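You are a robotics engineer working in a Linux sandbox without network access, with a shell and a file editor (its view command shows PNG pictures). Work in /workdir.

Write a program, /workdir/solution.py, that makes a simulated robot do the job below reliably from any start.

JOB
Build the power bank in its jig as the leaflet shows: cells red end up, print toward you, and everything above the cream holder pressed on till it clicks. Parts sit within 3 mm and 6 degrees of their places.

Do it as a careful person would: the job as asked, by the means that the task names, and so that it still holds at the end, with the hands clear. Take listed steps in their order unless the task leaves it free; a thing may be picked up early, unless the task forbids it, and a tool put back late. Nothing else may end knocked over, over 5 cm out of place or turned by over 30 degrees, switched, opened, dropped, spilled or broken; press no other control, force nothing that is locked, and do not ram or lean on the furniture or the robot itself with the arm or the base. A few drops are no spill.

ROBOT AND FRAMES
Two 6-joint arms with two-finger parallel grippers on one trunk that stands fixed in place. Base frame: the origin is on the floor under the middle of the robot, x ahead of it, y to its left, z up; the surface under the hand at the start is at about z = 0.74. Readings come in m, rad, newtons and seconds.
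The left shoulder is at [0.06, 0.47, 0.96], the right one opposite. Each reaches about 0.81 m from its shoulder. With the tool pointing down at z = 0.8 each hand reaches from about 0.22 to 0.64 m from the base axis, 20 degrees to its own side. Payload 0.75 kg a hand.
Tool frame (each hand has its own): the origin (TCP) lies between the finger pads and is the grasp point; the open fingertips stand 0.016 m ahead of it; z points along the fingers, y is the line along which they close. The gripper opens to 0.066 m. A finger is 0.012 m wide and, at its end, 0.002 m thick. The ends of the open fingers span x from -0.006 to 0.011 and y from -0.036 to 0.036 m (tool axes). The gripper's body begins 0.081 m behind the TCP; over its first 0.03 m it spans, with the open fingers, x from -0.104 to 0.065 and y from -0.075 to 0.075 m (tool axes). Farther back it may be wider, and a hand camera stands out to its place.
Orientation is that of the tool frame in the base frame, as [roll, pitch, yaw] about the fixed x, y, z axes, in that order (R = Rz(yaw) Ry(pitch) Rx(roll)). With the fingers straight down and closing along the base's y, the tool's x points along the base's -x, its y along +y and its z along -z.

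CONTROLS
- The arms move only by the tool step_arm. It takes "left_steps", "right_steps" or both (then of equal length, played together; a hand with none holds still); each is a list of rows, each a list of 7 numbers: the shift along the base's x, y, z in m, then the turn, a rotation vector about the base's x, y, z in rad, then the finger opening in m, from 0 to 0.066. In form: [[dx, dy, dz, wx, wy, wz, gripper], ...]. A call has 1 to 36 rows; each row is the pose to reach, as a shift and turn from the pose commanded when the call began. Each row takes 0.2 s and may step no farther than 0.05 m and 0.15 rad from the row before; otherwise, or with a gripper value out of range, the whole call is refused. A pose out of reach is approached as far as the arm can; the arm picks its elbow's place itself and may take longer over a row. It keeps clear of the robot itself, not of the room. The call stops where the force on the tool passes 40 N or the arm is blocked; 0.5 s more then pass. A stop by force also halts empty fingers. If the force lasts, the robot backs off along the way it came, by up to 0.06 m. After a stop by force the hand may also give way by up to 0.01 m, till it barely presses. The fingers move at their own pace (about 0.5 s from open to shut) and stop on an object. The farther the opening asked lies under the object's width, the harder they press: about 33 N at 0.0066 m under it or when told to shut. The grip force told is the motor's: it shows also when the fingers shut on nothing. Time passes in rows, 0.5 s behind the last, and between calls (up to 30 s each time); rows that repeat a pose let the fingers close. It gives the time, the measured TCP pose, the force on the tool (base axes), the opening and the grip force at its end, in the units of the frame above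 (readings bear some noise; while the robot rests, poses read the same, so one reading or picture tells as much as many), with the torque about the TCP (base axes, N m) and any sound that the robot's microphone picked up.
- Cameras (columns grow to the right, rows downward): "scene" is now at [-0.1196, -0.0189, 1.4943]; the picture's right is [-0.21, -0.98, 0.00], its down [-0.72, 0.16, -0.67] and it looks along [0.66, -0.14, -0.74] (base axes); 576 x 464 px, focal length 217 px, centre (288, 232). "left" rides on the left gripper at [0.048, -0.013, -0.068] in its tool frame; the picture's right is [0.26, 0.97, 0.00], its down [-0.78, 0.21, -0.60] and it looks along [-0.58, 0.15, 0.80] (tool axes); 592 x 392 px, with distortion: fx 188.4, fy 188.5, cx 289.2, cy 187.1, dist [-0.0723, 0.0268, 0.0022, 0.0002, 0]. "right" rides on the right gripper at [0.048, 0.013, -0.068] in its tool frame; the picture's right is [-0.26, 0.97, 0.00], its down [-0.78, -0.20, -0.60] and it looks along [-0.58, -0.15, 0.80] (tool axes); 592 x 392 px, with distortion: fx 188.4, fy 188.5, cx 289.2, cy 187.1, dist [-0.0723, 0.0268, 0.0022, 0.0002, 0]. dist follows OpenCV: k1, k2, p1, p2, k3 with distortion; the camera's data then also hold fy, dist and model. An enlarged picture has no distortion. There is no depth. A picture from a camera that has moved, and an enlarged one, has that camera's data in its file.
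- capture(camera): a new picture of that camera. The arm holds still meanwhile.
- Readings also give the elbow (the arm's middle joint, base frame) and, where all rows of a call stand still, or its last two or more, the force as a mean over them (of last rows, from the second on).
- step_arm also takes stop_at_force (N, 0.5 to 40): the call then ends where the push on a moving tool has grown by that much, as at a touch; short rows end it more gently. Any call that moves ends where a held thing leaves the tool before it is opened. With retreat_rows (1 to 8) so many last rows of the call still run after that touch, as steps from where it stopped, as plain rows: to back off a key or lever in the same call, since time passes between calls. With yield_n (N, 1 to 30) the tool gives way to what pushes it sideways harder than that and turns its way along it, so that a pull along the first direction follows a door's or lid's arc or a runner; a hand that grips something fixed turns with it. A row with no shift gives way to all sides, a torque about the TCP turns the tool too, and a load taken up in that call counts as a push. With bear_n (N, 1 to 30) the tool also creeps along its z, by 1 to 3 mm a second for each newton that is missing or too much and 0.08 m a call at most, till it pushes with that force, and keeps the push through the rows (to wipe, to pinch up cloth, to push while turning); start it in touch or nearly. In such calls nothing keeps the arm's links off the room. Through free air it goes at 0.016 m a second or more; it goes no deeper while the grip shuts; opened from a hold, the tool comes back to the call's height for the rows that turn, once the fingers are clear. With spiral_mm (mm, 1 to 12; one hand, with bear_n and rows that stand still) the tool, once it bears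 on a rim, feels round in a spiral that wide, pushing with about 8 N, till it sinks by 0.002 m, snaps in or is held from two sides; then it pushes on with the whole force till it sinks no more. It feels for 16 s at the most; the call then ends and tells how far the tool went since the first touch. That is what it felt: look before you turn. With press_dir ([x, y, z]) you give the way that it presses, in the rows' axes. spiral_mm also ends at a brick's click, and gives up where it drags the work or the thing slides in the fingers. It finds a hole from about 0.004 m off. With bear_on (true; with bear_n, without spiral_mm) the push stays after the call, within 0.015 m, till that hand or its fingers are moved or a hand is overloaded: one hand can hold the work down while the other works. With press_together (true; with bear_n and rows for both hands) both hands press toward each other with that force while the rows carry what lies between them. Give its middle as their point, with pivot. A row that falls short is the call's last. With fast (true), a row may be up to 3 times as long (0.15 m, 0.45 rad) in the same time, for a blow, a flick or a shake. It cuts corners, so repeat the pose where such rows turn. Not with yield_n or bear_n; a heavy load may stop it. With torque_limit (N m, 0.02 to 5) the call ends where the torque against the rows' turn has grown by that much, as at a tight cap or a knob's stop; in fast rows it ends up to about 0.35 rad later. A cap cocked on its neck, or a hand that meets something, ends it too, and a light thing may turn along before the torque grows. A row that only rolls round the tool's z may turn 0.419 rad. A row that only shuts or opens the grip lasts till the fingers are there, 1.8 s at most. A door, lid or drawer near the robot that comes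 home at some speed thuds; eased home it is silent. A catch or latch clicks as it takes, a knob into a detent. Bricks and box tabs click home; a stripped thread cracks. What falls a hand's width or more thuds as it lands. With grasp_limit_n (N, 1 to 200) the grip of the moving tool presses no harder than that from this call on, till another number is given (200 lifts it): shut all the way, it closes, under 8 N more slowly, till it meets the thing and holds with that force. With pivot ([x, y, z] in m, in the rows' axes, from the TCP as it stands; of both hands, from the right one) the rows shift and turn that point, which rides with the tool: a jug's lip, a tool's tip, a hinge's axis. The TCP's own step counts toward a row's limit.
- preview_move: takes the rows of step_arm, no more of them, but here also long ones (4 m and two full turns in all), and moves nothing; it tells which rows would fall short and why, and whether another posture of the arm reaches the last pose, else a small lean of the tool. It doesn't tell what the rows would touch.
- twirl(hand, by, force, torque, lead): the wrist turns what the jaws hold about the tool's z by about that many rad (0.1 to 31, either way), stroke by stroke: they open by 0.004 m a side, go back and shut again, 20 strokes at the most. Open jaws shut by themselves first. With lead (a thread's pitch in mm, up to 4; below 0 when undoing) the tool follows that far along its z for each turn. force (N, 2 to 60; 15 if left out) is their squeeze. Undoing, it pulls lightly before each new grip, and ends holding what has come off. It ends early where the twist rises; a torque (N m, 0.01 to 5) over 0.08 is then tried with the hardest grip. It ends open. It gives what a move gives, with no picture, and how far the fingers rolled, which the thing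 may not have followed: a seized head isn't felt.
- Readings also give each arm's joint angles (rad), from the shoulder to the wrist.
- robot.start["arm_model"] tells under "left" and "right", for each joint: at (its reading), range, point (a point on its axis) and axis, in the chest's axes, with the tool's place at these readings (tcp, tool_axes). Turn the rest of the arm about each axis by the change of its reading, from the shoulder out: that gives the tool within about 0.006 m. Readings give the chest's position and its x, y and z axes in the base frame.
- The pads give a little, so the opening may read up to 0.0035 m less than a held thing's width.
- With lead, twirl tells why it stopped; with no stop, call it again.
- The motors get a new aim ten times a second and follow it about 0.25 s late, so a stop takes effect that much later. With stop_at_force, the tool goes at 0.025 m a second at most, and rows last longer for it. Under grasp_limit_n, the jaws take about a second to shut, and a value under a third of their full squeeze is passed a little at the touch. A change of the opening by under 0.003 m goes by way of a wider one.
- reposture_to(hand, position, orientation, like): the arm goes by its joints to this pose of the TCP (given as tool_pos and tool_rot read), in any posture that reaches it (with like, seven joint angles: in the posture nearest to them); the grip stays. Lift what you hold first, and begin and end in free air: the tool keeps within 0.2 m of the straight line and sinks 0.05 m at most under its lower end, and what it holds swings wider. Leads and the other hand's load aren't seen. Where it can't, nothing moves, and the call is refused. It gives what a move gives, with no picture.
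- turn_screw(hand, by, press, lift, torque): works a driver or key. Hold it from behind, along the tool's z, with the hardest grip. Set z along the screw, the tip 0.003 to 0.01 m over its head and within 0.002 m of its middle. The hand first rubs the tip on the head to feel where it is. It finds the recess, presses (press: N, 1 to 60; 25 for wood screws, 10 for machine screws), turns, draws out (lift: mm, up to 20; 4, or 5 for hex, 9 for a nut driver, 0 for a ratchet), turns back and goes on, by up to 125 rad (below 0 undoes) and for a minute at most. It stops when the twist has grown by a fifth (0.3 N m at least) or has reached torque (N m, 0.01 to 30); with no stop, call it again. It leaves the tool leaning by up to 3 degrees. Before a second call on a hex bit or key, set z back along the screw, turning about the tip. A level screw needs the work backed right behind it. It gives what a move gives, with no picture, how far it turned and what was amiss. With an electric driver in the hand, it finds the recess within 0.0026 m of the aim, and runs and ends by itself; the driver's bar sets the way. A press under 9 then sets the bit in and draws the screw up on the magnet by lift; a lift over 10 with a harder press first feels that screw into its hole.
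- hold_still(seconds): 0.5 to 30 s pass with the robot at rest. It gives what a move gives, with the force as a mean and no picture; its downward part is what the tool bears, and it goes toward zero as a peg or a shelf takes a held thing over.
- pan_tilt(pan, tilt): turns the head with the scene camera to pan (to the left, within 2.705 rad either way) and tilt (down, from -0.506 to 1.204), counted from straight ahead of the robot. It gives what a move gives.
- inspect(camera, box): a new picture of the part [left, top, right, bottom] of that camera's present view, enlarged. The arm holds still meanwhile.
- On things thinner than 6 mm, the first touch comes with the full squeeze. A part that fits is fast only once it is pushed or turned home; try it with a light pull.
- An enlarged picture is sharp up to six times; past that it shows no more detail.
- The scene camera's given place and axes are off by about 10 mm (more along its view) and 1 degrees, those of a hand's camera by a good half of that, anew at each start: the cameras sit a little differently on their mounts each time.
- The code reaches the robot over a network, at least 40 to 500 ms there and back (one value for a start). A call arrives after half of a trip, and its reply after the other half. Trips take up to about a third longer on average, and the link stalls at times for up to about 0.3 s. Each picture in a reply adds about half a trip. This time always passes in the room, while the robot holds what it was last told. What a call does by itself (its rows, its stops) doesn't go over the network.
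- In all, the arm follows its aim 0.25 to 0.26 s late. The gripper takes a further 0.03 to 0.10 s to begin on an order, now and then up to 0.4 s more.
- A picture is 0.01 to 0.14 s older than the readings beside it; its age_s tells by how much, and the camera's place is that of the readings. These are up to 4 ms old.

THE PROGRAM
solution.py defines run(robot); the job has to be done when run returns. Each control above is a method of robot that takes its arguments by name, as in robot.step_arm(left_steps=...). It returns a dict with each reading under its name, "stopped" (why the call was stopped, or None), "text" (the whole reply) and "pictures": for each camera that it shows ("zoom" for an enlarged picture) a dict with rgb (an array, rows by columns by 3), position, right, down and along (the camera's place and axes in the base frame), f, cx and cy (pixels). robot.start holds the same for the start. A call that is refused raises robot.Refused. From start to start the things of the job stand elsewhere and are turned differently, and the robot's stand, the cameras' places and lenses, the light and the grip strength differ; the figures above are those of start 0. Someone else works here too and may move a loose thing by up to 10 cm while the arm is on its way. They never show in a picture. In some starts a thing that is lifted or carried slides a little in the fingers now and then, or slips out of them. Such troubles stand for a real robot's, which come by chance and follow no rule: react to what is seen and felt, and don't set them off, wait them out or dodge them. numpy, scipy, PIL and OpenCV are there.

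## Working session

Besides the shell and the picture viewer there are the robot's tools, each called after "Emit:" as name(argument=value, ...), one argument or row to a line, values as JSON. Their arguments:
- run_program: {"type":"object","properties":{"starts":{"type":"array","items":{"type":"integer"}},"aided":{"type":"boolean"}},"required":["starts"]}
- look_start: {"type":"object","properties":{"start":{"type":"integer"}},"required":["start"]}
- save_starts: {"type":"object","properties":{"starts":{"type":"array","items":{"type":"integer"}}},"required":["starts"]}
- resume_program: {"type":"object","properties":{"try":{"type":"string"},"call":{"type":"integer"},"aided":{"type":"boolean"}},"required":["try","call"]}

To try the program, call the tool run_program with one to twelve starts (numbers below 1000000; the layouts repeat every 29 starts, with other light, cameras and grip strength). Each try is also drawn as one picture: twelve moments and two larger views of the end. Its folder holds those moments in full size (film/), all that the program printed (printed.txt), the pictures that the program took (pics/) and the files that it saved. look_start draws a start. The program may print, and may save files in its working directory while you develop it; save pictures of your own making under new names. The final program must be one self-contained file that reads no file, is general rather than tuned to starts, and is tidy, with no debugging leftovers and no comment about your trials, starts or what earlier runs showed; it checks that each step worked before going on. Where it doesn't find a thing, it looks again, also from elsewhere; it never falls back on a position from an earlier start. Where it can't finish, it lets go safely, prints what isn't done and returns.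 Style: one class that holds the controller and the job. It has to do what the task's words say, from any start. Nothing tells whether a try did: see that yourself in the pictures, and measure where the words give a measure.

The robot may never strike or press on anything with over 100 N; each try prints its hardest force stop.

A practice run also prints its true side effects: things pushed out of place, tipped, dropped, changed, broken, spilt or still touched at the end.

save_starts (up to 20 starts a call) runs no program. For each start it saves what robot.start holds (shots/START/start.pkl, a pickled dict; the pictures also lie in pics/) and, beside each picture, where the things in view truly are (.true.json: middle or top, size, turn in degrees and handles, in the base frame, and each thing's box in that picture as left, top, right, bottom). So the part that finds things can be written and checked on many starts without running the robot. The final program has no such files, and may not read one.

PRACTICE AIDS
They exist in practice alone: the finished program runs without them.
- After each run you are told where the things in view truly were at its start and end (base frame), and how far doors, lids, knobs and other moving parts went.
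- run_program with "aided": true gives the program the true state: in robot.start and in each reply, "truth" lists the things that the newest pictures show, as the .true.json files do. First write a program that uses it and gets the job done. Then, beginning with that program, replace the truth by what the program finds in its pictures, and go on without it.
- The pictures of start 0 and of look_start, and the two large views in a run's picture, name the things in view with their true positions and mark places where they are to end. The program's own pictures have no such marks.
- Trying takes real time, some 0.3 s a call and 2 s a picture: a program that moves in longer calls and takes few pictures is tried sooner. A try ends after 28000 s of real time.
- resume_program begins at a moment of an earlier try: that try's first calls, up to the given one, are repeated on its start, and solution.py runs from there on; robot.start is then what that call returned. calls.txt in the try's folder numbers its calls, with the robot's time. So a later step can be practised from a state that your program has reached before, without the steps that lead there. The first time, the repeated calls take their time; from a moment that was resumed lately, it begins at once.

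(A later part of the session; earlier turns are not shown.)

```bash
cd /workdir/src; cat h_handle.py
```

```text
    # ------------------------------------------------------------ handling parts

    def come_to(self, arm, *tools):
        """Travels to the first of some tool poses, in the posture that serves best for all of them."""
        joints = self.postures(arm, tools[0])
        costs = self.reach_costs(arm, *tools) + 0.1 * np.nan_to_num(np.abs(joints - arm.joints).sum(1))
        if not np.isfinite(costs.min()):
            raise Snag("out of the %s arm's reach" % arm.name)
        self.travel(arm, joints[costs.argmin()])

    def clear_above(self, arm, tool, joints, least=0.0):
        """The lowest pose straight over a tool pose at which the hand and its load are clear of all things."""
        tools = shifted(tool, np.outer(np.arange(least, 0.125, 0.005), Z))
        joints = self.posture_near(arm, tools, joints)
        reached = np.minimum.accumulate(leeway(joints)) > 0.05
        return tools[np.where(reached, np.minimum(self.arm_gaps(arm, np.nan_to_num(joints), self.obstacles()), 0.018), -1).argmax()]

    def come_over(self, arm, *tools):
        """Like come_to, but the last stretch between other things leads straight down."""
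        above = self.clear_above(arm, tools[0], self.postures(arm, tools[0])[self.reach_costs(arm, *tools).argmin()])
        self.come_to(arm, above, *tools)
        if above[2, 3] > tools[0][2, 3]:
            self.glide(arm, tools[0], 6 * MM)

    def rise(self, arm, least):
        self.glide(arm, self.clear_above(arm, self.tool(arm), arm.joints, least))

    def find_in_hand(self, arm):
        """Measures how the held thing sits between the fingers."""
        thing, tool = arm.held, self.tool(arm)
        cover = about(turned(spread([1.5 * MM, 0.4 * MM, 1.5 * MM], [0.05, 0.06, 0.03]), tool[:3, :3]), thing.pose, carry(tool, PAD))
        pic = self.look_at(arm, thing)
        found = locate(thing.part.shape, thing.pose, pic, cover)
        self.trace("in hand", found, thing.pose, tool)  #D
        if found.match > 0.4:
            self.put(thing, found.pose)
            self.face(thing, pic)
        return found

    def grasp(self, arm, thing, pick, doubt):
        """Comes up to a thing, takes aim by the hand's camera and closes the fingers on it."""
        body, back = thing.part.shape, pose(at=-RUN_IN * Z)
        grasp, width, opening = pick.aim, pick.width, pick.opening
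        self.grip(arm, opening)
        self.come_to(arm, thing.pose @ grasp @ back, thing.pose @ grasp, shifted(thing.pose @ grasp, LIFT * Z))
        anchor, cover = thing.pose, about(doubt, thing.pose, carry(thing.pose, thing.part.middle))
        found = locate(body, anchor, self.look_at(arm, thing), cover, 3000)
        self.trace("far", found, anchor)  #D
        if found.match < 0.5:
            raise Snag("the %s is not where it was" % thing.part.name)
        self.put(thing, found.pose)
        near = pose(at=-0.016 * Z)
        self.glide(arm, thing.pose @ grasp @ near)
        found = locate(body, thing.pose, self.look_at(arm, thing), found.cover + spread(0.3 * MM, 0.005))
        self.trace("near", found, thing.pose)  #D
        self.put(thing, found.pose)
        self.settle(arm, thing.pose @ grasp @ near, 1.8 * MM, tries=2)
        self.glide(arm, thing.pose @ grasp, 4 * MM)
        self.settle(arm, thing.pose @ grasp, 1.4 * MM)
        self.trace("at", None, thing.pose @ grasp, self.tool(arm))  #D
        self.grip(arm, 0)
        print("   opening %.1f for %.1f" % (arm.opening / MM, width / MM))  #D
        if not width - max(4.5 * MM, 0.1 * width) < arm.opening < width + 2.5 * MM:
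            self.let_go(arm, opening)
            raise Snag("the fingers missed the %s" % thing.part.name)
        tool, aimed = self.tool(arm), thing.pose @ grasp
        centred = shifted(aimed @ inverse(pick.grasp), tool[:3, 1] * (tool[:3, 1] @ (tool[:3, 3] - aimed[:3, 3])))
        arm.held, arm.grasp, arm.grip_width = thing, inverse(centred) @ tool, width

    def let_go(self, arm, opening, away=RUN_IN):
        """Opens the fingers and draws them back."""
        tool, arm.held = self.tool(arm), None
        self.relax(arm, opening)
        self.glide(arm, tool @ pose(at=-away * Z))

    def pick_up(self, thing, pick):
        self.park(self.other(pick.arm))
        self.grasp(pick.arm, thing, pick, spread(2.5 * MM, 0.04))
        self.rise(pick.arm, LIFT)
        self.find_in_hand(pick.arm)

    def set_down(self, arm, goal):
        thing, tool = arm.held, goal @ arm.grasp
        self.come_to(arm, shifted(tool, 0.025 * Z), tool)
        self.glide(arm, shifted(tool, 5 * MM * Z))
        self.settle(arm, shifted(tool, 5 * MM * Z), 2.5 * MM, tries=2)
        self.glide(arm, shifted(tool, -3 * MM * Z), 2 * MM, learn=False)
        self.trace("down", None, goal, thing.pose)  #D
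        at = shifted(goal, (thing.pose[:3, 3] - goal[:3, 3]) * [1, 1, 0])
        self.let_go(arm, arm.grip_width + 2 * SPARES[2])
        thing.pose = at

    def rest(self, arm, aside=False):
        """Sets the held thing down in any way that is safe."""
        part = arm.held.part
        goals = (self.resting_places(part, self.free_spot(part, arm if aside else None))[:, None] @ part.turns).reshape(-1, 4, 4)
        costs = self.pick_costs(arm, shifted(goals @ arm.grasp, MM * Z), np.full(len(goals), arm.grip_width), np.tile(SPARES[:, None], len(goals)), self.obstacles())[0]
        self.set_down(arm, goals[costs.argmin()])

    def rake(self, thing, stroke):
        """Draws a thing nearer with the shut fingertips."""
        arm = stroke.arm
        self.park(self.other(arm))
        self.grip(arm, 0)
        self.come_over(arm, shifted(stroke.first, 0.025 * Z), stroke.first)
        found = locate(thing.part.shape, thing.pose, self.look_at(arm, thing), spread(2.5 * MM, 0.03))
        step = carry(found.pose, thing.part.middle) - carry(thing.pose, thing.part.middle)
        self.trace("rake", found, thing.pose)  #D
        self.forget(thing)
        self.glide(arm, shifted(stroke.first, step), 4 * MM)
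        self.settle(arm, shifted(stroke.first, step), 1.5 * MM)
        self.glide(arm, shifted(stroke.last, step), 4 * MM, learn=False)
        self.glide(arm, shifted(self.tool(arm), 0.04 * Z))

    def make_way(self, thing, seat, cost):
        """Sets aside a loose thing that makes another one hard to take or to seat; tells whether there was one."""
        ends = np.array([thing.pose[:3, 3], seat[:3, 3]])
        reaches = [(np.linalg.norm(each.pose[:3, 3] - ends, axis=1).min() - 2 * each.part.size.max(), each) for each in self.loose() if each is not thing]
        for _, blocker in sorted((pair for pair in reaches if pair[0] < 0.04), key=lambda pair: pair[0])[:4]:
            self.forget(blocker)
            eased = self.best_pick(thing, self.chart(thing, seat).values).cost
            self.things.append(blocker)
            if eased < cost - 10:
                part, solids = blocker.part, self.obstacles(blocker)
                values = [self.pick_table(arm, part, self.resting_places(part, self.free_spot(part, arm)), solids)[0].min((0, 1)) for arm in self.arms]
                pick = self.best_pick(blocker, values + part.costs)
                print("  blocker", part.name, "%.1f -> %.1f, %.1f" % (cost, eased, pick.cost))  #D
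                if pick.cost < cost - eased:
                    self.pick_up(blocker, pick)
                    self.rest(pick.arm, aside=True)
                    return True
        return False

    def hand_over(self, giver, pick):
        thing, taker = giver.held, self.other(giver)
        tool = pick.goal @ giver.grasp
        self.come_to(giver, tool, tool @ pose(at=-RUN_IN * Z))
        self.relax(giver)
        self.find_in_hand(giver)
        self.grasp(taker, thing, pick, spread(2.5 * MM, 0.03))
        giver.held = None
        self.let_go(giver, giver.grip_width + 2 * SPARES[1], 0.06)
        self.find_in_hand(taker)
        self.park(giver)

    def fetch(self, thing, seat):
        """Gets a thing into a hand in such a way that it can be seated; tells the hand and the pose to aim for."""
        chart = self.chart(thing, seat)
        print("  chart", chart.values.min(1).round(1))  #D
        for _ in range(8):
            arm = next((arm for arm in self.arms if arm.held), None)
            if arm is None:
                pick = self.best_pick(thing, chart.values)
                print("  pick", round(pick.cost, 1), *([pick.arm.name, carry(pick.grasp, PAD) * 1e3, pick.width] if pick.cost < 1e9 else []))  #D
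                if pick.cost > AWKWARD and self.make_way(thing, seat, pick.cost):
                    chart = self.chart(thing, seat)
                    continue
                stroke = self.best_rake(thing) if pick.cost > chart.values.min() + AWKWARD else Record(cost=np.inf)
                if stroke.cost < pick.cost - AWKWARD:
                    self.rake(thing, stroke)
                    raise Snag("the %s lay too far off and has been drawn nearer" % thing.part.name)
                if not np.isfinite(pick.cost):
                    raise Snag("there is no way to take the %s" % thing.part.name)
                self.pick_up(thing, pick)
                continue
            move = self.best_move(arm, chart)
            print("  move", arm.name, move.action, round(move.cost, 1))  #D
            if move.action == "seat":
                return arm, move.goal
            if move.action == "rest":
                self.set_down(arm, move.goal)
            else:
                self.hand_over(arm, move)
        raise Snag("the %s does not get into a fit grasp" % thing.part.name)

    # ------------------------------------------------------------ seating parts

    def stack(self, but=None):
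        return joined((BASE, EYE), *[(thing.part.shape, thing.pose) for thing in self.things if thing.seated and thing is not but])

    def watch(self, arm, target):
        """Sets a free hand's camera to look at a place on the jig from the side."""
        solids = self.obstacles(arm=arm)
        joints = np.vstack([self.vantages(arm, target, distance, (55 * DEG, 75 * DEG)) for distance in (0.17, 0.21, 0.26)])
        eyes = (self.tool(arm, joints) @ arm.eye)[:, :3, 3]
        upright = (self.tool(arm, joints) @ arm.eye)[:, 2, 1]
        costs = 20 * np.linalg.norm(eyes - target, axis=1) + 0.15 * np.abs(joints - arm.joints).sum(1) + upright + 2 * unit(eyes - target)[:, 0] * -arm.signs[0]
        joints = joints[np.argsort(costs)[:80]]
        free = self.arm_gaps(arm, joints, solids) > 0.014
        if free.any():
            self.travel(arm, joints[free.argmax()])
            self.relax(arm)

    def register(self, arm, thing, seat):
        """A picture of a thing at its seat, by which the arm's frame is also set right against the stack."""
        frame = np.vstack([carry(seat, thing.part.points), seat[:3, 3] + 0.035 * np.array([X, -X, Y, -Y])])
        pic = self.look_at(arm, thing, frame)
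        hiders, pic.blockers = pic.blockers, placed(*pic.hands, (thing.part.shape, thing.pose)).planes
        cover = about(spread(1.2 * MM, 0.005), EYE, seat[:3, 3])
        found = locate(self.stack(thing), EYE, pic, cover)
        self.trace("stack " + arm.name, found, EYE, None, seat[:3, 3])  #D
        if found.match > 0.4:
            arm.base, pic.pose, cover = inverse(found.pose) @ arm.base, inverse(found.pose) @ pic.pose, found.cover
            if arm.held:
                thing.pose = inverse(found.pose) @ thing.pose
        pic.blockers, pic.cover = hiders, cover + about(spread(0.1 * MM, 0.001), EYE, seat[:3, 3])
        return pic

    def measure(self, arms, thing, seat, cover):
        """Measures a thing against the stack with the hands' cameras; tells how well the best picture matches."""
        best = 0
        for arm in arms:
            pic = self.register(arm, thing, seat)
            found = locate(thing.part.shape, thing.pose, pic, cover)
            self.trace("  thing", found, thing.pose)  #D
            best = max(best, found.match)
            if found.match > 0.45:
                self.put(thing, found.pose)
                cover = found.cover
        return best

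    @staticmethod
    def bearings(arm):
        """The level directions outward from an arm to the jig, and across."""
        outward = unit(-arm.base[:3, 3] * [1, 1, 0])
        return np.array([outward, np.cross(Z, outward)])

    def tool_over(self, arm, goal, height, aside=(0, 0), sloping=1.0):
        """The tool's pose that has the held thing so high over its goal, and aside along the arm's bearings."""
        return nudged(goal, np.r_[aside @ self.bearings(arm) + height * Z, sloping * self.slope(arm, arm.held.part)]) @ arm.grasp

    def foot(self, arm, goal):
        """How far aside of its goal and how high over it the held thing is."""
        step = arm.held.pose[:3, 3] - goal[:3, 3]
        return self.bearings(arm) @ step, step[2]

    def enter(self, arm, goal, seat, entry, floor):
        """Leads the held thing past a rim and down to a height.

        It lands short of the opening, far corner first, and slides outward till it drops in."""
        thing = arm.held
        spots = np.mgrid[-4:4.1:0.5, -3:3.1:0.25].reshape(2, -1).T * MM
        chances = 1 / (1 + np.square(spots / MM).sum(1)) ** 2
        for attempt in range(12):
            if attempt in (0, 1, 3, 6, 9):
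                arms = [arm] + [self.other(arm)] * (attempt > 1)
                if attempt == 3:
                    self.watch(arms[1], seat[:3, 3] + (entry + 0.01) * Z)
                self.measure(arms, thing, seat, about(spread(0.8 * MM, 0.015), thing.pose, carry(self.tool(arm), PAD)))
            aside = spots[chances.argmax()]
            ready = self.tool_over(arm, goal, entry + 5 * MM, aside - [SHORT, 0])
            self.glide(arm, ready, 4 * MM)
            miss = self.settle(arm, ready, [0.8 * MM, 0.8 * MM, 3 * MM], inverse(arm.grasp)[:3, 3], 3, thing.part.size.max())
            before = self.foot(arm, goal)
            tools = [self.tool_over(arm, goal, entry - down * MM, [aside[0] - short * SHORT, before[0][1]], sloping) for down, short, sloping in STROKE]
            reply = self.follow(arm, self.posture_near(arm, np.array(tools), arm.joints), learn=False)
            at, height = self.foot(arm, goal)
            print("   peck", attempt, (aside * 1e3).round(1), round(miss, 1), (np.r_[before] * 1e3).round(1), (np.r_[at, height] * 1e3).round(1), (offset(goal, thing.pose)[3:] * 1e3).round(), reply[arm.name + "_force"])  #D
            if floor < height < entry - 2.5 * MM and not self.latched:
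                reply = self.glide(arm, self.tool_over(arm, goal, floor or -1.5 * MM, at / 2, 0), 2.5 * MM, learn=False)
                height = self.foot(arm, goal)[1]
                print("   sunk", (np.r_[self.foot(arm, goal)] * 1e3).round(1), (offset(goal, arm.held.pose)[3:] * 1e3).round(), reply[arm.name + "_force"])  #D
            if self.latched or height < min(max(floor + 4 * MM, entry - 7 * MM), max(entry - 2.5 * MM, floor)):
                return
            swept = np.linspace(before[0], at, 7)[:, None]
            chances *= 1 - 0.7 * np.exp(-np.square((spots - swept) / (0.8 * MM)).sum(2).min(0))
            self.glide(arm, self.tool_over(arm, goal, entry + 9 * MM, at), 5 * MM, learn=False)
        raise Snag("the %s does not enter its seat" % thing.part.name)

    def insert(self, arm, goal, seat):
        """Leads the held thing into its seat as far as there is room for the fingers, and lets it go."""
        part, opening = arm.held.part, arm.grip_width + 2 * SPARES[0]
        heights = np.linspace(0, part.release, 9)
        gaps = hand_gaps(np.array([self.tool_over(arm, goal, height, sloping=0) for height in heights]), opening, self.obstacles())
        lowest = heights[np.argmax(gaps > min(0.5 * MM, gaps.max() - 0.1 * MM))]
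        print("   lowest", lowest, (gaps * 1e3).round(1))  #D
        self.latched = False
        self.come_over(arm, self.tool_over(arm, goal, part.entries[0] + HOVER), self.tool_over(arm, goal, part.release / 2, sloping=0))
        for entry, floor in zip(part.entries, [*part.entries[1:] + HOVER, lowest]):
            self.enter(arm, goal, seat, entry, floor)
        self.let_go(arm, opening, 0.03)

    def press(self, arm, point, most):
        """Presses down on a point with the shut fingertips, ever harder, till something clicks or the force is at its most."""
        tilt, way, roll = np.mgrid[25:66:8, -40:41:10, 0:360:90].reshape(3, -1) * DEG
        tools, tips = fingertip_poses(point, way + np.arctan2(*(point - arm.base[:3, 3])[1::-1]), tilt, roll)
        costs = self.reach_costs(arm, shifted(tools, 0.015 * Z), shifted(tools, -4 * MM * Z)).min(-1) + 2 * tilt + 0.3 * (1 - np.cos(roll))
        costs += gap_cost(hand_gaps(shifted(tools, 4 * MM * Z), 0, self.obstacles()))
        tool, tip = tools[costs.argmin()], tips[costs.argmin()]
        self.rise(arm, 0.015)
        self.grip(arm, 0)
        self.come_to(arm, shifted(tool, 0.015 * Z), tool)
        self.glide(arm, shifted(tool, 5 * MM * Z), 4 * MM)
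        self.settle(arm, shifted(tool, 5 * MM * Z), [MM, MM, 2.5 * MM], tip)
        self.glide(arm, shifted(tool, -4 * MM * Z), 3 * MM, learn=False)
        print("   press tilt %.0f roll %.0f touch" % (tilt[costs.argmin()] / DEG, roll[costs.argmin()] / DEG), ((carry(self.tool(arm), tip) - point) * 1e3).round(1))  #D
        touching, give = arm.aim, jacobian(arm.joints, tip)[:3].T @ (-Z) / STIFFNESS
        for force in range(3, most + 1, 3):
            if self.latched:
                break
            reply = self.play(arm, [touching + give * (force - 1.5), touching + give * force])
            print("    F", force, ((carry(self.tool(arm), tip) - point) * 1e3).round(1), reply[arm.name + "_force"])  #D
        self.play(arm, np.linspace(arm.aim, touching, 4)[1:])
        self.glide(arm, shifted(self.tool(arm), 0.02 * Z), learn=False)

    @staticmethod
    def seat_near(thing, seat):
        """The seat, turned as the thing is."""
        like = seat @ thing.part.turns
        return like[np.linalg.norm(offset(like, thing.pose)[:, 3:], axis=1).argmin()]

    def inspect_seat(self, arm, thing, seat):
        """Makes sure that a thing that was let go lies in its seat, and tells how high over it."""
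        part, seat = thing.part, self.seat_near(thing, seat)
        guess = shifted(seat, np.clip(thing.pose[2, 3] - seat[2, 3], 0, 0.006) / 2 * Z * (not self.latched))
        for viewer in (arm, self.other(arm)):
            if viewer is not arm:
                self.watch(viewer, carry(seat, part.middle))
            thing.pose = guess
            match = self.measure((viewer,), thing, seat, spread([0.7 * MM, 0.7 * MM, 3 * MM], 0.03))
            step = offset(seat, thing.pose)
            print("   seated %.2f" % match, (step * 1e3).round(1))  #D
            if match > 0.45 and np.linalg.norm(step[:2]) < 2.5 * MM and step[2] < part.release + 1.5 * MM and np.linalg.norm(step[3:5]) < 8 * DEG or self.latched:
                return step[2]
        raise Snag("the %s is not in its seat" % part.name)
```

```bash
cd /workdir/src; cat i_survey.py build.py; cat ../dev/x9.py ../dev/go.sh ../dev/ed.py ../dev/py
```

```text
    # ------------------------------------------------------------ finding the parts

    def balance(self, pic):
        """Learns a camera's colour cast from the mat in a picture."""
        points = np.insert(np.mgrid[-0.39:0.39:0.01, -0.2:0.1:0.01].reshape(2, -1).T, 2, 0, axis=1)
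        pixels = project(pic, points)[0]
        seen = in_view(pic, pixels)
        seen[seen] = ~hidden(points[seen], pic.pose[:3, 3], np.vstack([pic.blockers, placed((FIXTURES, EYE)).planes]))
        if seen.any():
            self.mat_colours[pic.name] = np.vstack([self.mat_colours.get(pic.name, np.zeros((0, 3))), lookup(pic.smooth, pixels[seen])])

    def explain(self, pic, but=None):
        """Tells a picture what is known to be in it, but for one thing."""
        known = self.lying(but) + [(BASE, EYE)]
        pic.gain = np.float32(MAT_COLOUR / np.median(self.mat_colours.get(pic.name, [MAT_COLOUR]), axis=0))
        pic.blockers = np.vstack([placed(*pic.hands, *known).planes, placed((FIXTURES, EYE)).planes])
        pic.cover = about(spread(1.5 * MM, 0.003), EYE, -0.1 * Y)
        pic.expected[:] = 0
        expect(pic, MAT, EYE)
        pic.expected |= np.uint16(2) * (cv2.erode(pic.expected, np.ones((13, 13))) == 0)
        for body, m in known + [(FIXTURES, EYE)]:
            expect(pic, body, m)
        for body, m in pic.hands + [(WALLS, EYE), (PLATFORM, self.room)]:
            expect(pic, body, m, True)
        return pic

    def overview(self):
        """Pictures of the whole table from the scene camera."""
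        for arm in self.arms:
            self.park(arm)
        return [self.look(None, box_corners((self.midline + x, -0.13, 0.01), (0.2, 0.27, 0.02))) for x in (-0.34, 0, 0.34)]

    def peer(self, points, facing=Z, but=None, sights=None):
        """A near picture of some points, if may be from the side that they face, by a hand that stays high over the table."""
        middle, options = points.mean(0), []
        hiders, solids = placed(*self.lying(but), (BASE, EYE)).planes, self.obstacles()
        nearest = max(0.19, 1.1 * np.ptp(points, axis=0).max())
        for arm in self.arms:
            joints = np.vstack([self.vantages(arm, middle, nearest + more, (0, 65 * DEG), 700) for more in (0, 0.04, 0.09, 0.16)])
            tools = self.tool(arm, joints)
            eyes = (tools @ arm.eye)[:, :3, 3]
            costs = 12 * np.linalg.norm(eyes - middle, axis=1) - 5 * unit(eyes - middle) @ facing + 0.2 * np.abs(joints - arm.joints).sum(1)
            best = cheapest(np.where(carry(tools, SKIN[::4, :3])[..., 2].min(1) > 0.105, costs, np.inf), 60)
            best = best[self.arm_gaps(arm, joints[best], solids) > 0.015] if len(best) else best
            options += [(costs[i] + 6 * hidden(points if sights is None else sights, eyes[i], hiders).mean(), arm, joints[i]) for i in best]
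        if not options:
            raise Snag("no camera gets near enough")
        _, arm, joints = min(options, key=lambda option: option[0])
        self.park(self.other(arm))
        self.travel(arm, joints)
        return self.look(arm, points)

    def loose(self, part=None):
        return [thing for thing in self.things if not thing.seated and part in (None, thing.part)]

    def missing(self):
        return [part for part in PARTS if sum(thing.part is part for thing in self.things) < len(part.seats)]

    def forget(self, thing):
        self.things = [each for each in self.things if each is not thing]

    def recognise(self, pics, more=()):
        """Looks in some pictures for the missing parts, with more pictures to bear them out.

        It adds those that it is sure of to the things, and tells the doubtful ones, the likeliest first."""
        grids, doubts, views = [], [], [self.explain(pic) for pic in (*pics, *more)]
        for pic in pics:
            pixels = np.moveaxis(np.mgrid[1:pic.size[1] - 1:2, 1:pic.size[0] - 1:2][::-1], 0, -1).astype(float)
            spots = ray_to_level(pic, pixels, 0.01)
            near = ((spots[..., :2] > AREA[0]) & (spots[..., :2] < AREA[1])).all(-1)
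            grids.append(Record(pic=pic, pixels=pixels, spots=spots, near=near, like=likeness(pic.smooth[1:-1:2, 1:-1:2] * pic.gain)))
        for colour in ("slate", "cream", "teal", "red", "green", "black", "orange", "white"):
            kinds, tried = [part for part in PARTS if part.colour == colour], []
            size = min(part.size.max() for part in kinds)
            least = np.inf if len(kinds) > 1 else 1.25
            while len(tried) < 3 + 4 * (least == np.inf) and any(part.colour == colour for part in self.missing()):
                strength, first, pixel, spot = max((blob(grid, colour, size, tried) for grid in grids), key=lambda seed: seed[0])
                if strength < 0.07:
                    break
                seeing = [first] + [pic for pic in views if pic is not first and in_view(pic, project(pic, spot)[0], -20)][:2]
                found = max((identify(part, seeing, pixel) for part in kinds), key=lambda each: each.score)
                print("    ", first.name, colour, "%.2f" % strength, (spot * 1e3).round(), "%.2f" % found.score, found.part.name if found.score else "")  #D
                if found.score < least:
                    tried.append(spot)
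                    doubts.append(found)
                    continue
                self.things.append(found)
                for pic in views:
                    expect(pic, found.part.shape, found.pose)
                    pic.blockers = np.vstack([pic.blockers, placed((found.part.shape, found.pose)).planes])
        return sorted((doubt for doubt in doubts if doubt.score > 0.5), key=lambda doubt: -doubt.score)

    def scrutinise(self, guess, scene):
        """What a guess turns out to be from near by, and the picture that shows it."""
        part, middle = guess.part, carry(guess.pose, guess.part.middle)
        pic = self.peer(box_corners(middle, part.size.max() / 2 + np.array([0.02, 0.02, 0])), unit(Z - 0.5 * unit(middle * [1, 1, 0] + 0.6 * Y)), guess)
        views = [self.explain(each, guess) for each in [pic] + scene if in_view(each, project(each, middle)[0], 10)][:2]
        options = [identify(kind, views, project(views[0], middle)[0]) for kind in PARTS if kind.colour == part.colour and views]
        return max([judge(part, guess.pose, views, spread(3 * MM, 0.06))] + options, key=lambda each: each.score), pic

    def clear_up(self, doubts, scene):
        """Takes a near look at doubtful things while parts of their colour are missing."""
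        for guess in doubts:
            if any(part.colour == guess.part.colour for part in self.missing()) and self.is_vacant(guess):
                found = self.scrutinise(guess, scene)[0]
                print("   doubt", guess.part.name, "%.2f" % guess.score, (guess.pose[:3, 3] * 1e3).round(), found.part.name, "%.2f" % found.score)  #D
                if found.score > (1.1 if found.part.colour == "white" else 0.85) and self.is_vacant(found):
                    self.things.append(found)

    def is_vacant(self, guess):
        """Whether no known thing lies where a guess has its middle."""
        return distances(carry(guess.pose, guess.part.middle), placed(*self.lying())) > 0.3 * min(guess.part.size.min(), 0.02)

    def check_things(self, pics):
        """Forgets the loose things that the pictures no longer show where they were."""
        for thing in self.loose():
            middle = carry(thing.pose, thing.part.middle)
            views = [self.explain(pic, thing) for pic in pics if in_view(pic, project(pic, middle)[0], 10)][:1]
            check = judge(thing.part, thing.pose, views, spread(MM, 0.02))
            if check.seen > 0.4 and check.score < 0.6:
                print("   gone", thing.part.name, "%.2f" % check.score)  #D
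                self.forget(thing)

    def search_for(self, part, scene):
        """Goes over the table with the hands' cameras till a part is found, first where the scene camera does not see."""
        spots = np.insert(np.mgrid[-0.52:0.53:0.02, -0.38:0.15:0.02].reshape(2, -1).T, 2, 0.005, axis=1)
        solids = placed(*self.lying(), (BASE, EYE), (FIXTURES, EYE))
        spots = spots[distances(spots, solids) > 2 * MM]
        wanted = 1.0 + 20 * hidden(spots, scene[0].pose[:3, 3], np.vstack([solids.planes, scene[0].blockers]))
        near = np.abs(spots[:, None] - spots).max(2) < 0.105
        for _ in range(30):
            if self.loose(part) or not wanted.any():
                break
            best = ((near @ wanted) * (wanted > 0)).argmax()
            group = near[best] & (wanted >= wanted[near[best]].max())
            try:
                pic = self.peer(np.vstack([spots[group] + side * 0.02 for side in (-X - Y, X + Y)]), sights=spots[group])
                self.clear_up([guess for guess in self.recognise([pic], scene) if guess.part.colour == part.colour], scene)
                wanted[in_view(pic, project(pic, spots)[0], 10) & ~hidden(spots, pic.pose[:3, 3], pic.blockers) & near[best]] = 0
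            except Snag:
                wanted[group] = 0
            wanted[best] = 0
            wanted[group] //= 4

    def survey(self, part):
        """Brings the knowledge of the loose things up to date, and searches hard for a part that is needed now."""
        for looks_left in (2, 1, 0):
            scene = self.overview()
            self.check_things(scene)
            if not looks_left or not self.missing() or len(self.things) >= self.most_found and self.loose(part):
                break
            self.clear_up(self.recognise(scene), scene)
        self.search_for(part, scene)
        self.most_found = len(self.things)
        return scene

    def examine(self, thing, scene):
        """Makes sure from near by how a thing lies."""
        part, middle = thing.part, carry(thing.pose, thing.part.middle)
        found, pic = self.scrutinise(thing, scene)
        print("   examined", part.name, "%.2f" % found.score, (offset(thing.pose, found.pose) * 1e3).round(1), "tilt %.0f" % (np.arccos(found.pose[2, 2]) / DEG))  #D
        if found.score < 0.75 or found.part is not part:
            self.forget(thing)
            raise Snag("the %s is not where it was" % part.name)
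        thing.pose, thing.cover, thing.faced = found.pose, found.cover, False
        self.face(thing, pic)
        if part is SHELL:
            for m in sorted((thing.pose, thing.pose @ HALF_TURN), key=lambda m: m[:3, 1] @ unit(middle - self.arms[int(middle[0] < self.midline)].base[:3, 3]), reverse=True):
                if not thing.faced:
                    self.face(thing, self.explain(self.peer(carry(m, box_corners((0, -0.038, 0.05), (0.04, 0, 0.025))), -m[:3, 1], thing), thing))

    def face(self, thing, pic):
        """Tells the front of the shell or the display from its back, if the picture shows which is which."""
        right = faces_right(thing.part, thing.pose, pic) if thing.part in (SHELL, DISPLAY) and not thing.faced else None
        if right is not None:
            thing.faced = True
            self.put(thing, thing.pose if right else thing.pose @ HALF_TURN)
import sys,glob
def source(extra=()):
    out=''
    for f in sorted(glob.glob('/workdir/src/[a-z]_*.py'))+list(extra):
        t=open(f).read().rstrip('\n')+'\n'
        out+=('' if not out else '\n' if t.startswith('    ') else '\n\n')+t
    return out
if __name__=='__main__':
    open('/workdir/solution.py','w').write(source(sys.argv[1:]))
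def exp(job):
    job.prepare()
    for part, seat in job.steps():
        if part.name in SKIP: continue
        print('==', part.name, (seat[:3, 3] * 1e3).round(), 'call', job.robot.n, 'real %.0f' % (time.time() - job.robot.t0))
        if not job.step(part, seat): break
        if part.name == LAST: break
    for arm in job.arms: job.park(arm)
    job.look(None, box_corners((0, 0, .05), (.08, .05, .06)))
    print('\n' * 40)
def run(robot): develop(robot, exp)
#!/bin/bash
# go.sh exp.py 'python lines'
cd /workdir/src; echo "$2" > /tmp/params.py; python3 build.py ../dev/rec.py ../dev/hand0.py ../dev/$1 /tmp/params.py; cd ..; python3 -c "import solution"; date
import os
os.chdir('/workdir/src')
def sub(f,a,b,n=1):
    s=open(f).read(); assert s.count(a)>=1,(f,a); open(f,'w').write(s.replace(a,b) if n==0 else s.replace(a,b,n))
def between(f,a,b,new):
    s=open(f).read(); i=s.index(a); j=s.index(b,i+1) if b else len(s); open(f,'w').write(s[:i]+new+s[j:])
#!/bin/bash
cd /workdir/dev; rm -f ../pics/a.png; OMP_NUM_THREADS=1 PYTHONPATH=.:$PYTHONPATH python3 "$@"
```

```bash
cd /workdir/src; cat c_vision.py c_zcolour.py
```

```text
# ---------------------------------------------------------------- pictures

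def picture(data):
    """A reply's picture without distortion, with its camera's pose as told and its edge strengths."""
    rgb = np.ascontiguousarray(data["rgb"], np.uint8)
    f, cx, cy = data["f"], data["cx"], data["cy"]
    if "dist" in data:
        lens = np.array([[f, 0, cx], [0, data.get("fy", f), cy], [0, 0, 1]])
        rgb = cv2.undistort(rgb, lens, np.array(data["dist"]), None, np.array([[f, 0, cx], [0, f, cy], [0, 0, 1]]))
    axes = Rotation.from_matrix(np.column_stack([data["right"], data["down"], data["along"]])).as_matrix()
    smooth = cv2.GaussianBlur(rgb.astype(np.float32), (0, 0), 0.8)
    gx, gy = cv2.Scharr(smooth, -1, 1, 0) / 32, cv2.Scharr(smooth, -1, 0, 1) / 32
    level = cv2.GaussianBlur(smooth.mean(2), (0, 0), 5)
    tensor = np.dstack([(gx * gx).mean(2), (gx * gy).mean(2), (gy * gy).mean(2), level])
    grain = float(np.sqrt(np.median(tensor[::3, ::3, 0] + tensor[::3, ::3, 2])))
    return Record(rgb=rgb, smooth=smooth, tensor=tensor, grain=grain, f=f, centre=np.array([cx, cy]),
                  size=np.array(rgb.shape[1::-1]), pose=pose(axes, data["position"]), cover=np.zeros((6, 6)),
                  blockers=np.zeros((0, FACES, 4)), maps={}, gain=np.ones(3, np.float32), expected=np.zeros(rgb.shape[:2], np.uint16))


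def project(pic, points):
    local = (np.asarray(points) - pic.pose[:3, 3]) @ pic.pose[:3, :3]
    depth = np.maximum(local[..., 2], 1e-3)
    return pic.centre + pic.f * local[..., :2] / depth[..., None], depth


def in_view(pic, pixels, border=2):
    return ((pixels > border) & (pixels < pic.size - 1 - border)).all(-1)


def ray_to_level(pic, pixels, z):
    ways = np.insert((np.asarray(pixels) - pic.centre) / pic.f, 2, 1, axis=-1) @ pic.pose[:3, :3].T
    return pic.pose[:3, 3] + ways * ((z - pic.pose[2, 3]) / np.minimum(ways[..., 2], -1e-3))[..., None]


def lookup(image, pixels):
    pixels = pixels.astype(np.float32)
    grid = pixels.reshape(len(pixels), -1, 2)
    values = cv2.remap(image, grid[..., 0], grid[..., 1], cv2.INTER_LINEAR, borderMode=cv2.BORDER_REPLICATE)
    return values.reshape(pixels.shape[:-1] + image.shape[2:])


def edge_points(body, eye):
    """Where a shape's edge samples appear from an eye in its own frame, and which of them face it."""
    e = body.edges
    core, tangent, n1, n2, radius, side = e[:, :3], e[:, 3:6], e[:, 6:9], e[:, 9:12], e[:, 12:13], e[:, 13]
    sight = unit(eye - core)
    a, b = (n1 * sight).sum(1), (n2 * sight).sum(1)
    across = np.cross(tangent, sight)
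    sine = np.linalg.norm(across, axis=1)
    across = unit(across)
    across *= np.where(side != 0, side, np.sign((across * (n1 + n2)).sum(1)))[:, None]
    rim = (side != 0) | (a * b < 0)
    out = np.where(rim[:, None], across, unit(n1 + n2))
    shown = ((side != 0) | (np.maximum(a, b) > 0.08)) & (sine > 0.2)
    return core + radius * out, out, shown, rim


def outline(body, m, pic):
    """The edge samples of a shape at pose m that the picture shows."""
    eye = carry(inverse(m), pic.pose[:3, 3])
    local, out, shown, rim = edge_points(body, eye)
    points = carry(m, local)
    pixels, depth = project(pic, points)
    index = np.flatnonzero(shown & in_view(pic, pixels) & (depth > 0.015))
    index = index[~hidden(local[index] + 0.1 * MM * out[index], eye, body.inner)]
    index = index[~hidden(points[index], pic.pose[:3, 3], pic.blockers)]
    along = unit(project(pic, carry(m, local[index] + MM * body.edges[index, 3:6]))[0] - pixels[index])
    return Record(index=index, local=local[index], points=points[index], pixels=pixels[index], depth=depth[index],
                  normals=np.c_[-along[:, 1], along[:, 0]], rim=rim[index])


def edge_strength(pic, tensor, nx, ny):
    """The gradient along a direction, and how surely (0 to 1) that is an edge."""
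    xx, xy, yy, level = np.moveaxis(tensor, -1, 0)
    along = np.maximum(nx * nx * xx + 2 * nx * ny * xy + ny * ny * yy, 0)
    clean = np.sqrt(np.maximum(along - 2.5 * np.maximum(xx + yy - along, 0), 0))
    excess = np.maximum(clean - 1.2 * pic.grain, 0)
    return np.sqrt(along), excess / (excess + 0.8 + 0.02 * level)


def edge_candidates(pic, seen, reach):
    """For each sample, the offsets along its normal at which the picture has an edge, and their weights."""
    steps = np.arange(-reach - 1, reach + 2)
    normal = seen.normals[:, None]
    spots = seen.pixels[:, None] + steps[:, None] * normal
    aside = 1.3 * normal[..., ::-1] * [1, -1]
    tensor = sum(lookup(pic.tensor, spots + s * aside) for s in (-1, 0, 1)) / 3
    slope, sure = edge_strength(pic, tensor, normal[..., 0], normal[..., 1])
    before, middle, after = slope[:, :-2], slope[:, 1:-1], slope[:, 2:]
    peak = (middle >= before) & (middle > after) & in_view(pic, spots[:, 1:-1])
    fine = np.clip(0.5 * (after - before) / np.maximum(2 * middle - before - after, 1e-6), -0.5, 0.5)
    return steps[1:-1] + fine, np.where(peak, sure[:, 1:-1], 0)


def nearest_edges(offsets, weights, expected, width):
    score = weights ** 2 / (1 + ((offsets - expected[:, None]) / width) ** 2)
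    rows, best = np.arange(len(score)), score.argmax(1)
    return offsets[rows, best], weights[rows, best]


def illusion(body, m, pic):
    """The covariance by which a shape may seem to be off: the camera's pose and the shape's size are not exact."""
    sight = np.r_[(carry(m, body.middle) - pic.pose[:3, 3]) * 0.12 * MM / np.median(body.size), 0, 0, 0]
    return about(pic.cover, m, np.zeros(3)) + np.outer(sight, sight)


def fit(body, start, pic, cover, slack=3 * MM, anchor=None):
    """Refines a shape's pose until its edges lie on those of the picture.

    cover is the covariance of the anchor pose (the start, if none is given); slack is how far off
    the start may be. The result holds the pose as it seems, and what follows for the true pose."""
    anchor = start if anchor is None else anchor
    m, prior = start, np.linalg.inv(cover + illusion(body, anchor, pic))
    for reach in (slack, slack / 2, min(slack / 4, 0.6 * MM)):
        seen = outline(body, m, pic)
        if len(seen.index) < 6:
            return Record(pose=anchor, seems=anchor, match=0.0, cover=cover, seen=0)
        pixels = max(reach * pic.f / np.median(seen.depth), 1.6)
        candidates = edge_candidates(pic, seen, int(min(1.5 * pixels + 2, 45)))
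        for narrow in (1.0, 0.7, 0.5, 0.4):
            points = carry(m, seen.local)
            now, depth = project(pic, points)
            moved = ((now - seen.pixels) * seen.normals).sum(1)
            width = max(narrow * pixels, 0.8)
            found, sure = nearest_edges(*candidates, moved, width)
            miss = found - moved
            slant = ((now - pic.centre) / pic.f * seen.normals).sum(1)
            pull = np.c_[seen.normals, -slant] @ pic.pose[:3, :3].T * (pic.f / depth)[:, None]
            rows = np.c_[pull, np.cross(points - m[:3, 3], pull)]
            noise = 0.5 ** 2 + (0.12 * MM * pic.f / depth) ** 2
            weight = sure * np.where(seen.rim, 1, 0.5) / (1 + (miss / width) ** 2) ** 2 / noise / max(1, len(miss) / 60)
            information = prior + rows.T @ (rows * weight[:, None])
            m = nudged(m, np.linalg.solve(information, prior @ offset(m, anchor) + rows.T @ (weight * miss)))
    share = cover @ prior
    return Record(pose=nudged(anchor, share @ offset(anchor, m)), seems=m, seen=len(miss),
                  match=float(np.mean(np.minimum(2 * sure, 1) * np.exp(-0.125 * miss ** 2 / noise))),
                  cover=cover - share @ cover + share @ np.linalg.inv(information) @ share.T)


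def edge_maps(pic, shrink):
    """Edge sureness in eight directions, at 1 / shrink of the picture's size."""
    if not pic.maps:
        angles = np.arange(8, dtype=np.float32) * np.float32(np.pi / 8)
        pic.maps[1] = [edge_strength(pic, pic.tensor, np.cos(a), np.sin(a))[1] for a in angles]
    if shrink not in pic.maps:
        kernel = np.ones((shrink | 1, shrink | 1), np.uint8)
        maps = np.array([cv2.blur(cv2.dilate(m, kernel), kernel.shape)[::shrink, ::shrink] for m in pic.maps[1]])
        pic.maps[shrink] = np.pad(maps, ((0, 0), (1, 1), (1, 1)), constant_values=0.2)
    return pic.maps[shrink]


def search(body, start, pic, cover, tries=1500):
    """Poses, best first, whose edges match the picture; cover is the covariance of the start's error."""
    seen = outline(body, start, pic)
    if len(seen.index) < 6:
        return [start]
    every = slice(None, None, max(1, len(seen.index) // 110))
    points, normals = seen.points[every], seen.normals[every]
    way = np.round(np.arctan2(normals[:, 1], normals[:, 0]) * 8 / np.pi).astype(int) % 8
    values, vectors = np.linalg.eigh(cover)
    root = vectors * np.sqrt(np.maximum(values, 0))
    random = np.random.default_rng(0)
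    arms = ((points - start[:3, 3]) @ pic.pose[:3, :3]).astype(np.float32)
    origin = (start[:3, 3] - pic.pose[:3, 3]) @ pic.pose[:3, :3]

    def pixels_after(draws):
        steps = (draws @ root.T).reshape(-1, 2, 3) @ pic.pose[:3, :3]
        local = turn(steps[:, 1]).astype(np.float32) @ arms.T + (origin + steps[:, 0]).astype(np.float32)[..., None]
        return local[:, :2] / np.maximum(local[:, 2:], 1e-3) * np.float32(pic.f) + pic.centre.astype(np.float32)[:, None]

    blur = np.sqrt(np.median(np.square(pixels_after(np.eye(6)) - seen.pixels[every].T).sum((0, 1))))
    best, scale = np.zeros((1, 6)), 1.2
    for _ in range(4):
        shrink = int(min((2, 3, 5, 8), key=lambda s: abs(s - blur * scale / 4)))
        draws = np.vstack([best, best[random.integers(len(best), size=tries)] + scale * random.normal(size=(tries, 6))])
        maps = edge_maps(pic, shrink)
        col, row = np.moveaxis((pixels_after(draws) / shrink + 1.5).astype(np.int32), 1, 0)
        score = maps[way, np.clip(row, 0, maps.shape[1] - 1), np.clip(col, 0, maps.shape[2] - 1)].mean(1)
        best = draws[np.argsort(0.003 * np.square(draws).sum(1) - score)[:25]]
        if blur * scale < 4:
            break
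        scale, tries = 0.4 * scale, max(tries // 2, 400)
    spots, kept = pixels_after(best), []
    for i in range(len(best)):
        if all(np.abs(spots[i] - spots[k]).mean() > 2.5 for k in kept):
            kept.append(i)
    return [nudged(start, root @ best[i]) for i in kept[:3]]


def locate(body, start, pic, cover, tries=1500):
    """Searches about the start for the shape in the picture and fits it there."""
    slack = 5 * min(np.linalg.norm(carry(start, body.middle) - pic.pose[:3, 3]), 0.3) / pic.f
    guesses = search(body, start, pic, cover + illusion(body, start, pic), tries)
    return max((fit(body, m, pic, cover, slack, start) for m in guesses), key=lambda found: found.match)
# ---------------------------------------------------------------- colours

def likeness(rgb):
    """How likely each paint is to look like these white-balanced colours."""
    logs = np.log(rgb + 8)[..., None, :]
    tint, light = logs[..., ::2] - logs[..., 1:2], logs.mean(-1)
    pale, full, width, dark, bright = PAINTS[:, :2], PAINTS[:, 2:4], *PAINTS[:, 4:].T
    length = np.linalg.norm(full - pale, axis=1)
    along = np.clip(((tint - pale) * (full - pale)).sum(-1) / length ** 2, 0, 1)
    off = np.square(tint - pale - along[..., None] * (full - pale)).sum(-1) / width ** 2 + np.square((light - np.clip(light, dark, bright)) / 0.1)
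    return (1 + off / 8) ** -5 / (2.5 * width * (length + 2.5 * width) * (bright - dark + 0.25))


def expect(pic, body, m, anything=False):
    """Marks the colours that a known shape gives to the picture."""
    extra = {each.colour for each in body.patches} - {None}
    for piece, corners in zip(body.solids, carry(m, body.corners)):
        depth = (corners - pic.pose[:3, 3]) @ pic.pose[:3, 2] - 0.01
        front, behind = corners[depth > 0], corners[depth <= 0]
        if len(front):
            share = depth[depth > 0, None] / (depth[depth > 0, None] - depth[depth <= 0])
            cuts = front[:, None] + share[..., None] * (behind - front[:, None])
            pixels = project(pic, np.vstack([front, cuts.reshape(-1, 3)]))[0]
            names = COLOURS if anything else {piece.colour} | extra
            names = set(names).union(*[MAY_LOOK.get(name, ()) for name in names])
            hull = cv2.convexHull(pixels.astype(np.int32))
            mask = cv2.polylines(cv2.fillConvexPoly(np.zeros_like(pic.expected), hull, 1), [hull], True, 1, 5)
            pic.expected |= mask * np.uint16(sum(1 << COLOURS.index(name) for name in names))


def evidence(pic, pixels, like=None):
    """For each paint, from 1 where a pixel shows it unexpectedly to below 0 where it shows the bare mat or table."""
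    like = likeness(lookup(pic.smooth, pixels) * pic.gain) if like is None else like
    col, row = np.moveaxis(np.clip(pixels.round().astype(int), 0, pic.size - 1), -1, 0)
    known = (pic.expected[row, col][..., None] >> np.arange(len(COLOURS), dtype=np.uint16)) & 1
    share = like * np.where(known, WONT, RARITY)
    share /= share.sum(-1, keepdims=True) + 0.15
    return (np.minimum((share * (1 - known)) @ KINSHIP, 1) - 0.6 * share[..., :2].sum(-1, keepdims=True)) * in_view(pic, pixels, 0)[..., None]


def showing(part, m, pic, blocked=True):
    """The pixels and colours of the part's surface in a picture, and the share of its usual size that each stands for."""
    skin, eye = part.skin, carry(inverse(m), pic.pose[:3, 3])
    facing = (unit(eye - skin.points) * skin.normals).sum(1)
    index = np.flatnonzero(facing > 0.1)
    index = index[~hidden(skin.points[index] + 0.2 * MM * skin.normals[index], eye, part.shape.inner)]
    if blocked:
        index = index[~hidden(carry(m, skin.points[index]), pic.pose[:3, 3], pic.blockers)]
    return project(pic, carry(m, skin.points[index]))[0], skin.colours[index], facing[index] * 4 / len(skin.points)


def agreement(part, m, pic):
    """How well the picture's colours bear out the part at this pose (about 1 at best), and how much of it is in view."""
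    pixels, colours, shares = showing(part, m, pic)
    if not len(shares):
        return 0.0, 0.0
    return float(evidence(pic, pixels)[np.arange(len(shares)), colours] @ shares), float(in_view(pic, pixels) @ shares)


def halo(part, m, pic):
    """The share of the picture just outside the part's outline that shows some bright thing not accounted for."""
    pixels, depth = project(pic, carry(m, part.points))
    hull = cv2.convexHull(pixels.astype(np.float32))[:, 0]
    ends = np.vstack([hull, hull[:1]])
    lengths = np.r_[0, np.cumsum(np.linalg.norm(np.diff(ends, axis=0), axis=1))]
    rim = np.transpose([np.interp(np.arange(60) / 60 * lengths[-1], lengths, column) for column in ends.T])
    outward = unit((np.roll(rim, -1, 0) - np.roll(rim, 1, 0))[:, ::-1] * [1, -1])
    return float(np.maximum(evidence(pic, rim + outward * (2 + 1.5 * MM * pic.f / depth.mean()))[:, BRIGHT].max(1), 0).mean())


def ground(points):
    """The height of the mat or the table under each point."""
    mat = MAT.corners[0, :, :2]
    return TABLE * ((points[..., :2] < mat.min(0)) | (points[..., :2] > mat.max(0))).any(-1)


def laid(part, attitudes, pic, pixels):
    """The part lying in these attitudes with its middle at these pixels."""
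    points = carry(attitudes, part.points) - carry(attitudes, part.middle)[:, None]
    middles = ray_to_level(pic, pixels, TABLE / 2 - points[..., 2].min(1))
    for _ in range(2):
        middles = ray_to_level(pic, pixels, (ground(middles[:, None] + points) - points[..., 2]).max(1))
    return shifted(attitudes, middles - carry(attitudes, part.middle))


def apart(part, a, b):
    """The least angle between two poses of a part, given that it looks alike after its turns."""
    return np.arccos(np.clip((((a @ part.turns)[..., :3, :3] * b[..., None, :3, :3]).sum((-1, -2)).max(-1) - 1) / 2, -1, 1))


def blob(grid, colour, size, tried):
    """The strongest patch of a colour and size in a picture's grid, away from the places already tried."""
    pic = grid.pic
    sharp = pic.f / np.median(project(pic, grid.spots[::20, ::20])[1])
    shown = np.maximum(evidence(pic, grid.pixels, grid.like)[..., COLOURS.index(colour)], 0) * grid.near
    blur = cv2.GaussianBlur(shown, (0, 0), 0.1 * size * sharp, borderType=cv2.BORDER_CONSTANT)
    for spot in tried:
        blur[np.linalg.norm(grid.spots - spot, axis=2) < 0.5 * size + 0.01] = 0
    at = np.unravel_index(blur.argmax(), blur.shape)
    return blur[at], pic, grid.pixels[at], grid.spots[at]


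def guesses(part, pic, pixel, most=6):
    """Poses of the part, all unlike, that fit the colours about a pixel best."""
    poses = laid(part, part.attitudes, pic, pixel)
    step = part.size.max() / 24 * pic.f / project(pic, poses[0, :3, 3])[1]
    fine = np.moveaxis(np.mgrid[-62:62, -62:62][::-1], 0, -1) / 2 + 0.25
    maps = evidence(pic, pixel + step * fine).reshape(62, 2, 62, 2, -1).mean((1, 3))
    shifts = np.mgrid[-10:11, -10:11].reshape(2, -1).T
    scores, best = np.zeros(len(poses)), np.zeros((len(poses), 2))
    for i, m in enumerate(poses):
        pixels, colours, shares = showing(part, m, pic, False)
        col, row = np.clip(((pixels - pixel) / step + 31).astype(int), 10, 51).T
        table = shares @ maps.take(((row * 62 + col) * len(COLOURS) + colours)[:, None] + shifts @ [1, 62] * len(COLOURS))
        scores[i], best[i] = table.max(), shifts[table.argmax()]
    poses, kept = laid(part, part.attitudes, pic, pixel + step * best), []
    for i in np.argsort(-scores):
        if len(kept) < most and scores[i] > max(0.5 * scores.max(), 0.1) and (apart(part, poses[i], poses[kept]) > 20 * DEG).all():
            kept.append(i)
    return poses[kept]


def judge(part, m, pics, cover):
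    """Fits a rough pose to some pictures in turn, and scores it by their edges and colours."""
    scores, weights = [0], [0.02]
    cover = about(cover, m, carry(m, part.middle))
    for pic in pics:
        found = locate(part.shape, m, pic, cover, 500)
        colour, seen = agreement(part, found.seems, pic)
        if seen > 0.15 and found.seen:
            weights.append(min(seen, 0.6) * (1 if pic.name == "scene" else 2))
            scores.append(found.match + colour / max(seen, 0.6) ** 0.5 - halo(part, found.seems, pic))
            if found.match > 0.4:
                m, cover = found.pose, found.cover + spread(0.3 * MM, 0.01)
    score = np.average(scores, weights=weights) - 0.2 * (part.name == "board" and m[2, 2] < 0)
    return Record(part=part, pose=m, cover=cover, score=score, seen=sum(weights), mishaps=0, seated=False, faced=False)


def identify(part, pics, pixel):
    """The part's best pose at a pixel of the first picture."""
    cover = spread([0.04 * part.size.max() + MM] * 2 + [3 * MM], [0.08, 0.08, 0.1])
    options = [judge(part, m, pics, cover) for m in guesses(part, pics[0], pixel)]
    best = max(options, key=lambda option: option.score, default=Record(score=0.0))
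    if best.score and len(part.turns) == 1:
        options.append(judge(part, best.pose @ HALF_TURN, pics, spread(MM, 0.03)))
    return max(options, key=lambda option: option.score, default=best)


def face_colours(pic, m, points, normal):
    """The colours at points of a face of something at pose m, if the picture shows them well."""
    points, eye = carry(m, points), pic.pose[:3, 3]
    pixels = project(pic, points)[0]
    seen = in_view(pic, pixels) & (unit(eye - points) @ m[:3, :3] @ normal > 0.3) & ~hidden(points, eye, pic.blockers)
    return lookup(pic.smooth, pixels[seen]) + 8 if seen.mean() > 0.6 else None


def faces_right(part, m, pic):
    """Whether the shell's print or the display's stripe is where pose m has it; None if the picture doesn't tell."""
    if part is DISPLAY:
        both = [face_colours(pic, each, STRIPE, Z) for each in (m, m @ HALF_TURN)]
        blues = [np.median(np.log(colours[:, 2] / colours[:, 0])) for colours in both if colours is not None]
        print("   blues", np.round(blues, 2))  #D
        return blues[0] > blues[1] if len(blues) == 2 and np.ptp(blues) > 0.25 else None
    for each in (m, m @ HALF_TURN):
        colours = face_colours(pic, each, PRINT, -Y)
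        if colours is not None:
            light = np.log(colours.mean(1))
            contrast = np.percentile(np.abs(light[3:] - light[:-3]), 85)
            print("   contrast %.3f" % contrast)  #D
            return (contrast > 0.1) == (each is m)
    return None
```

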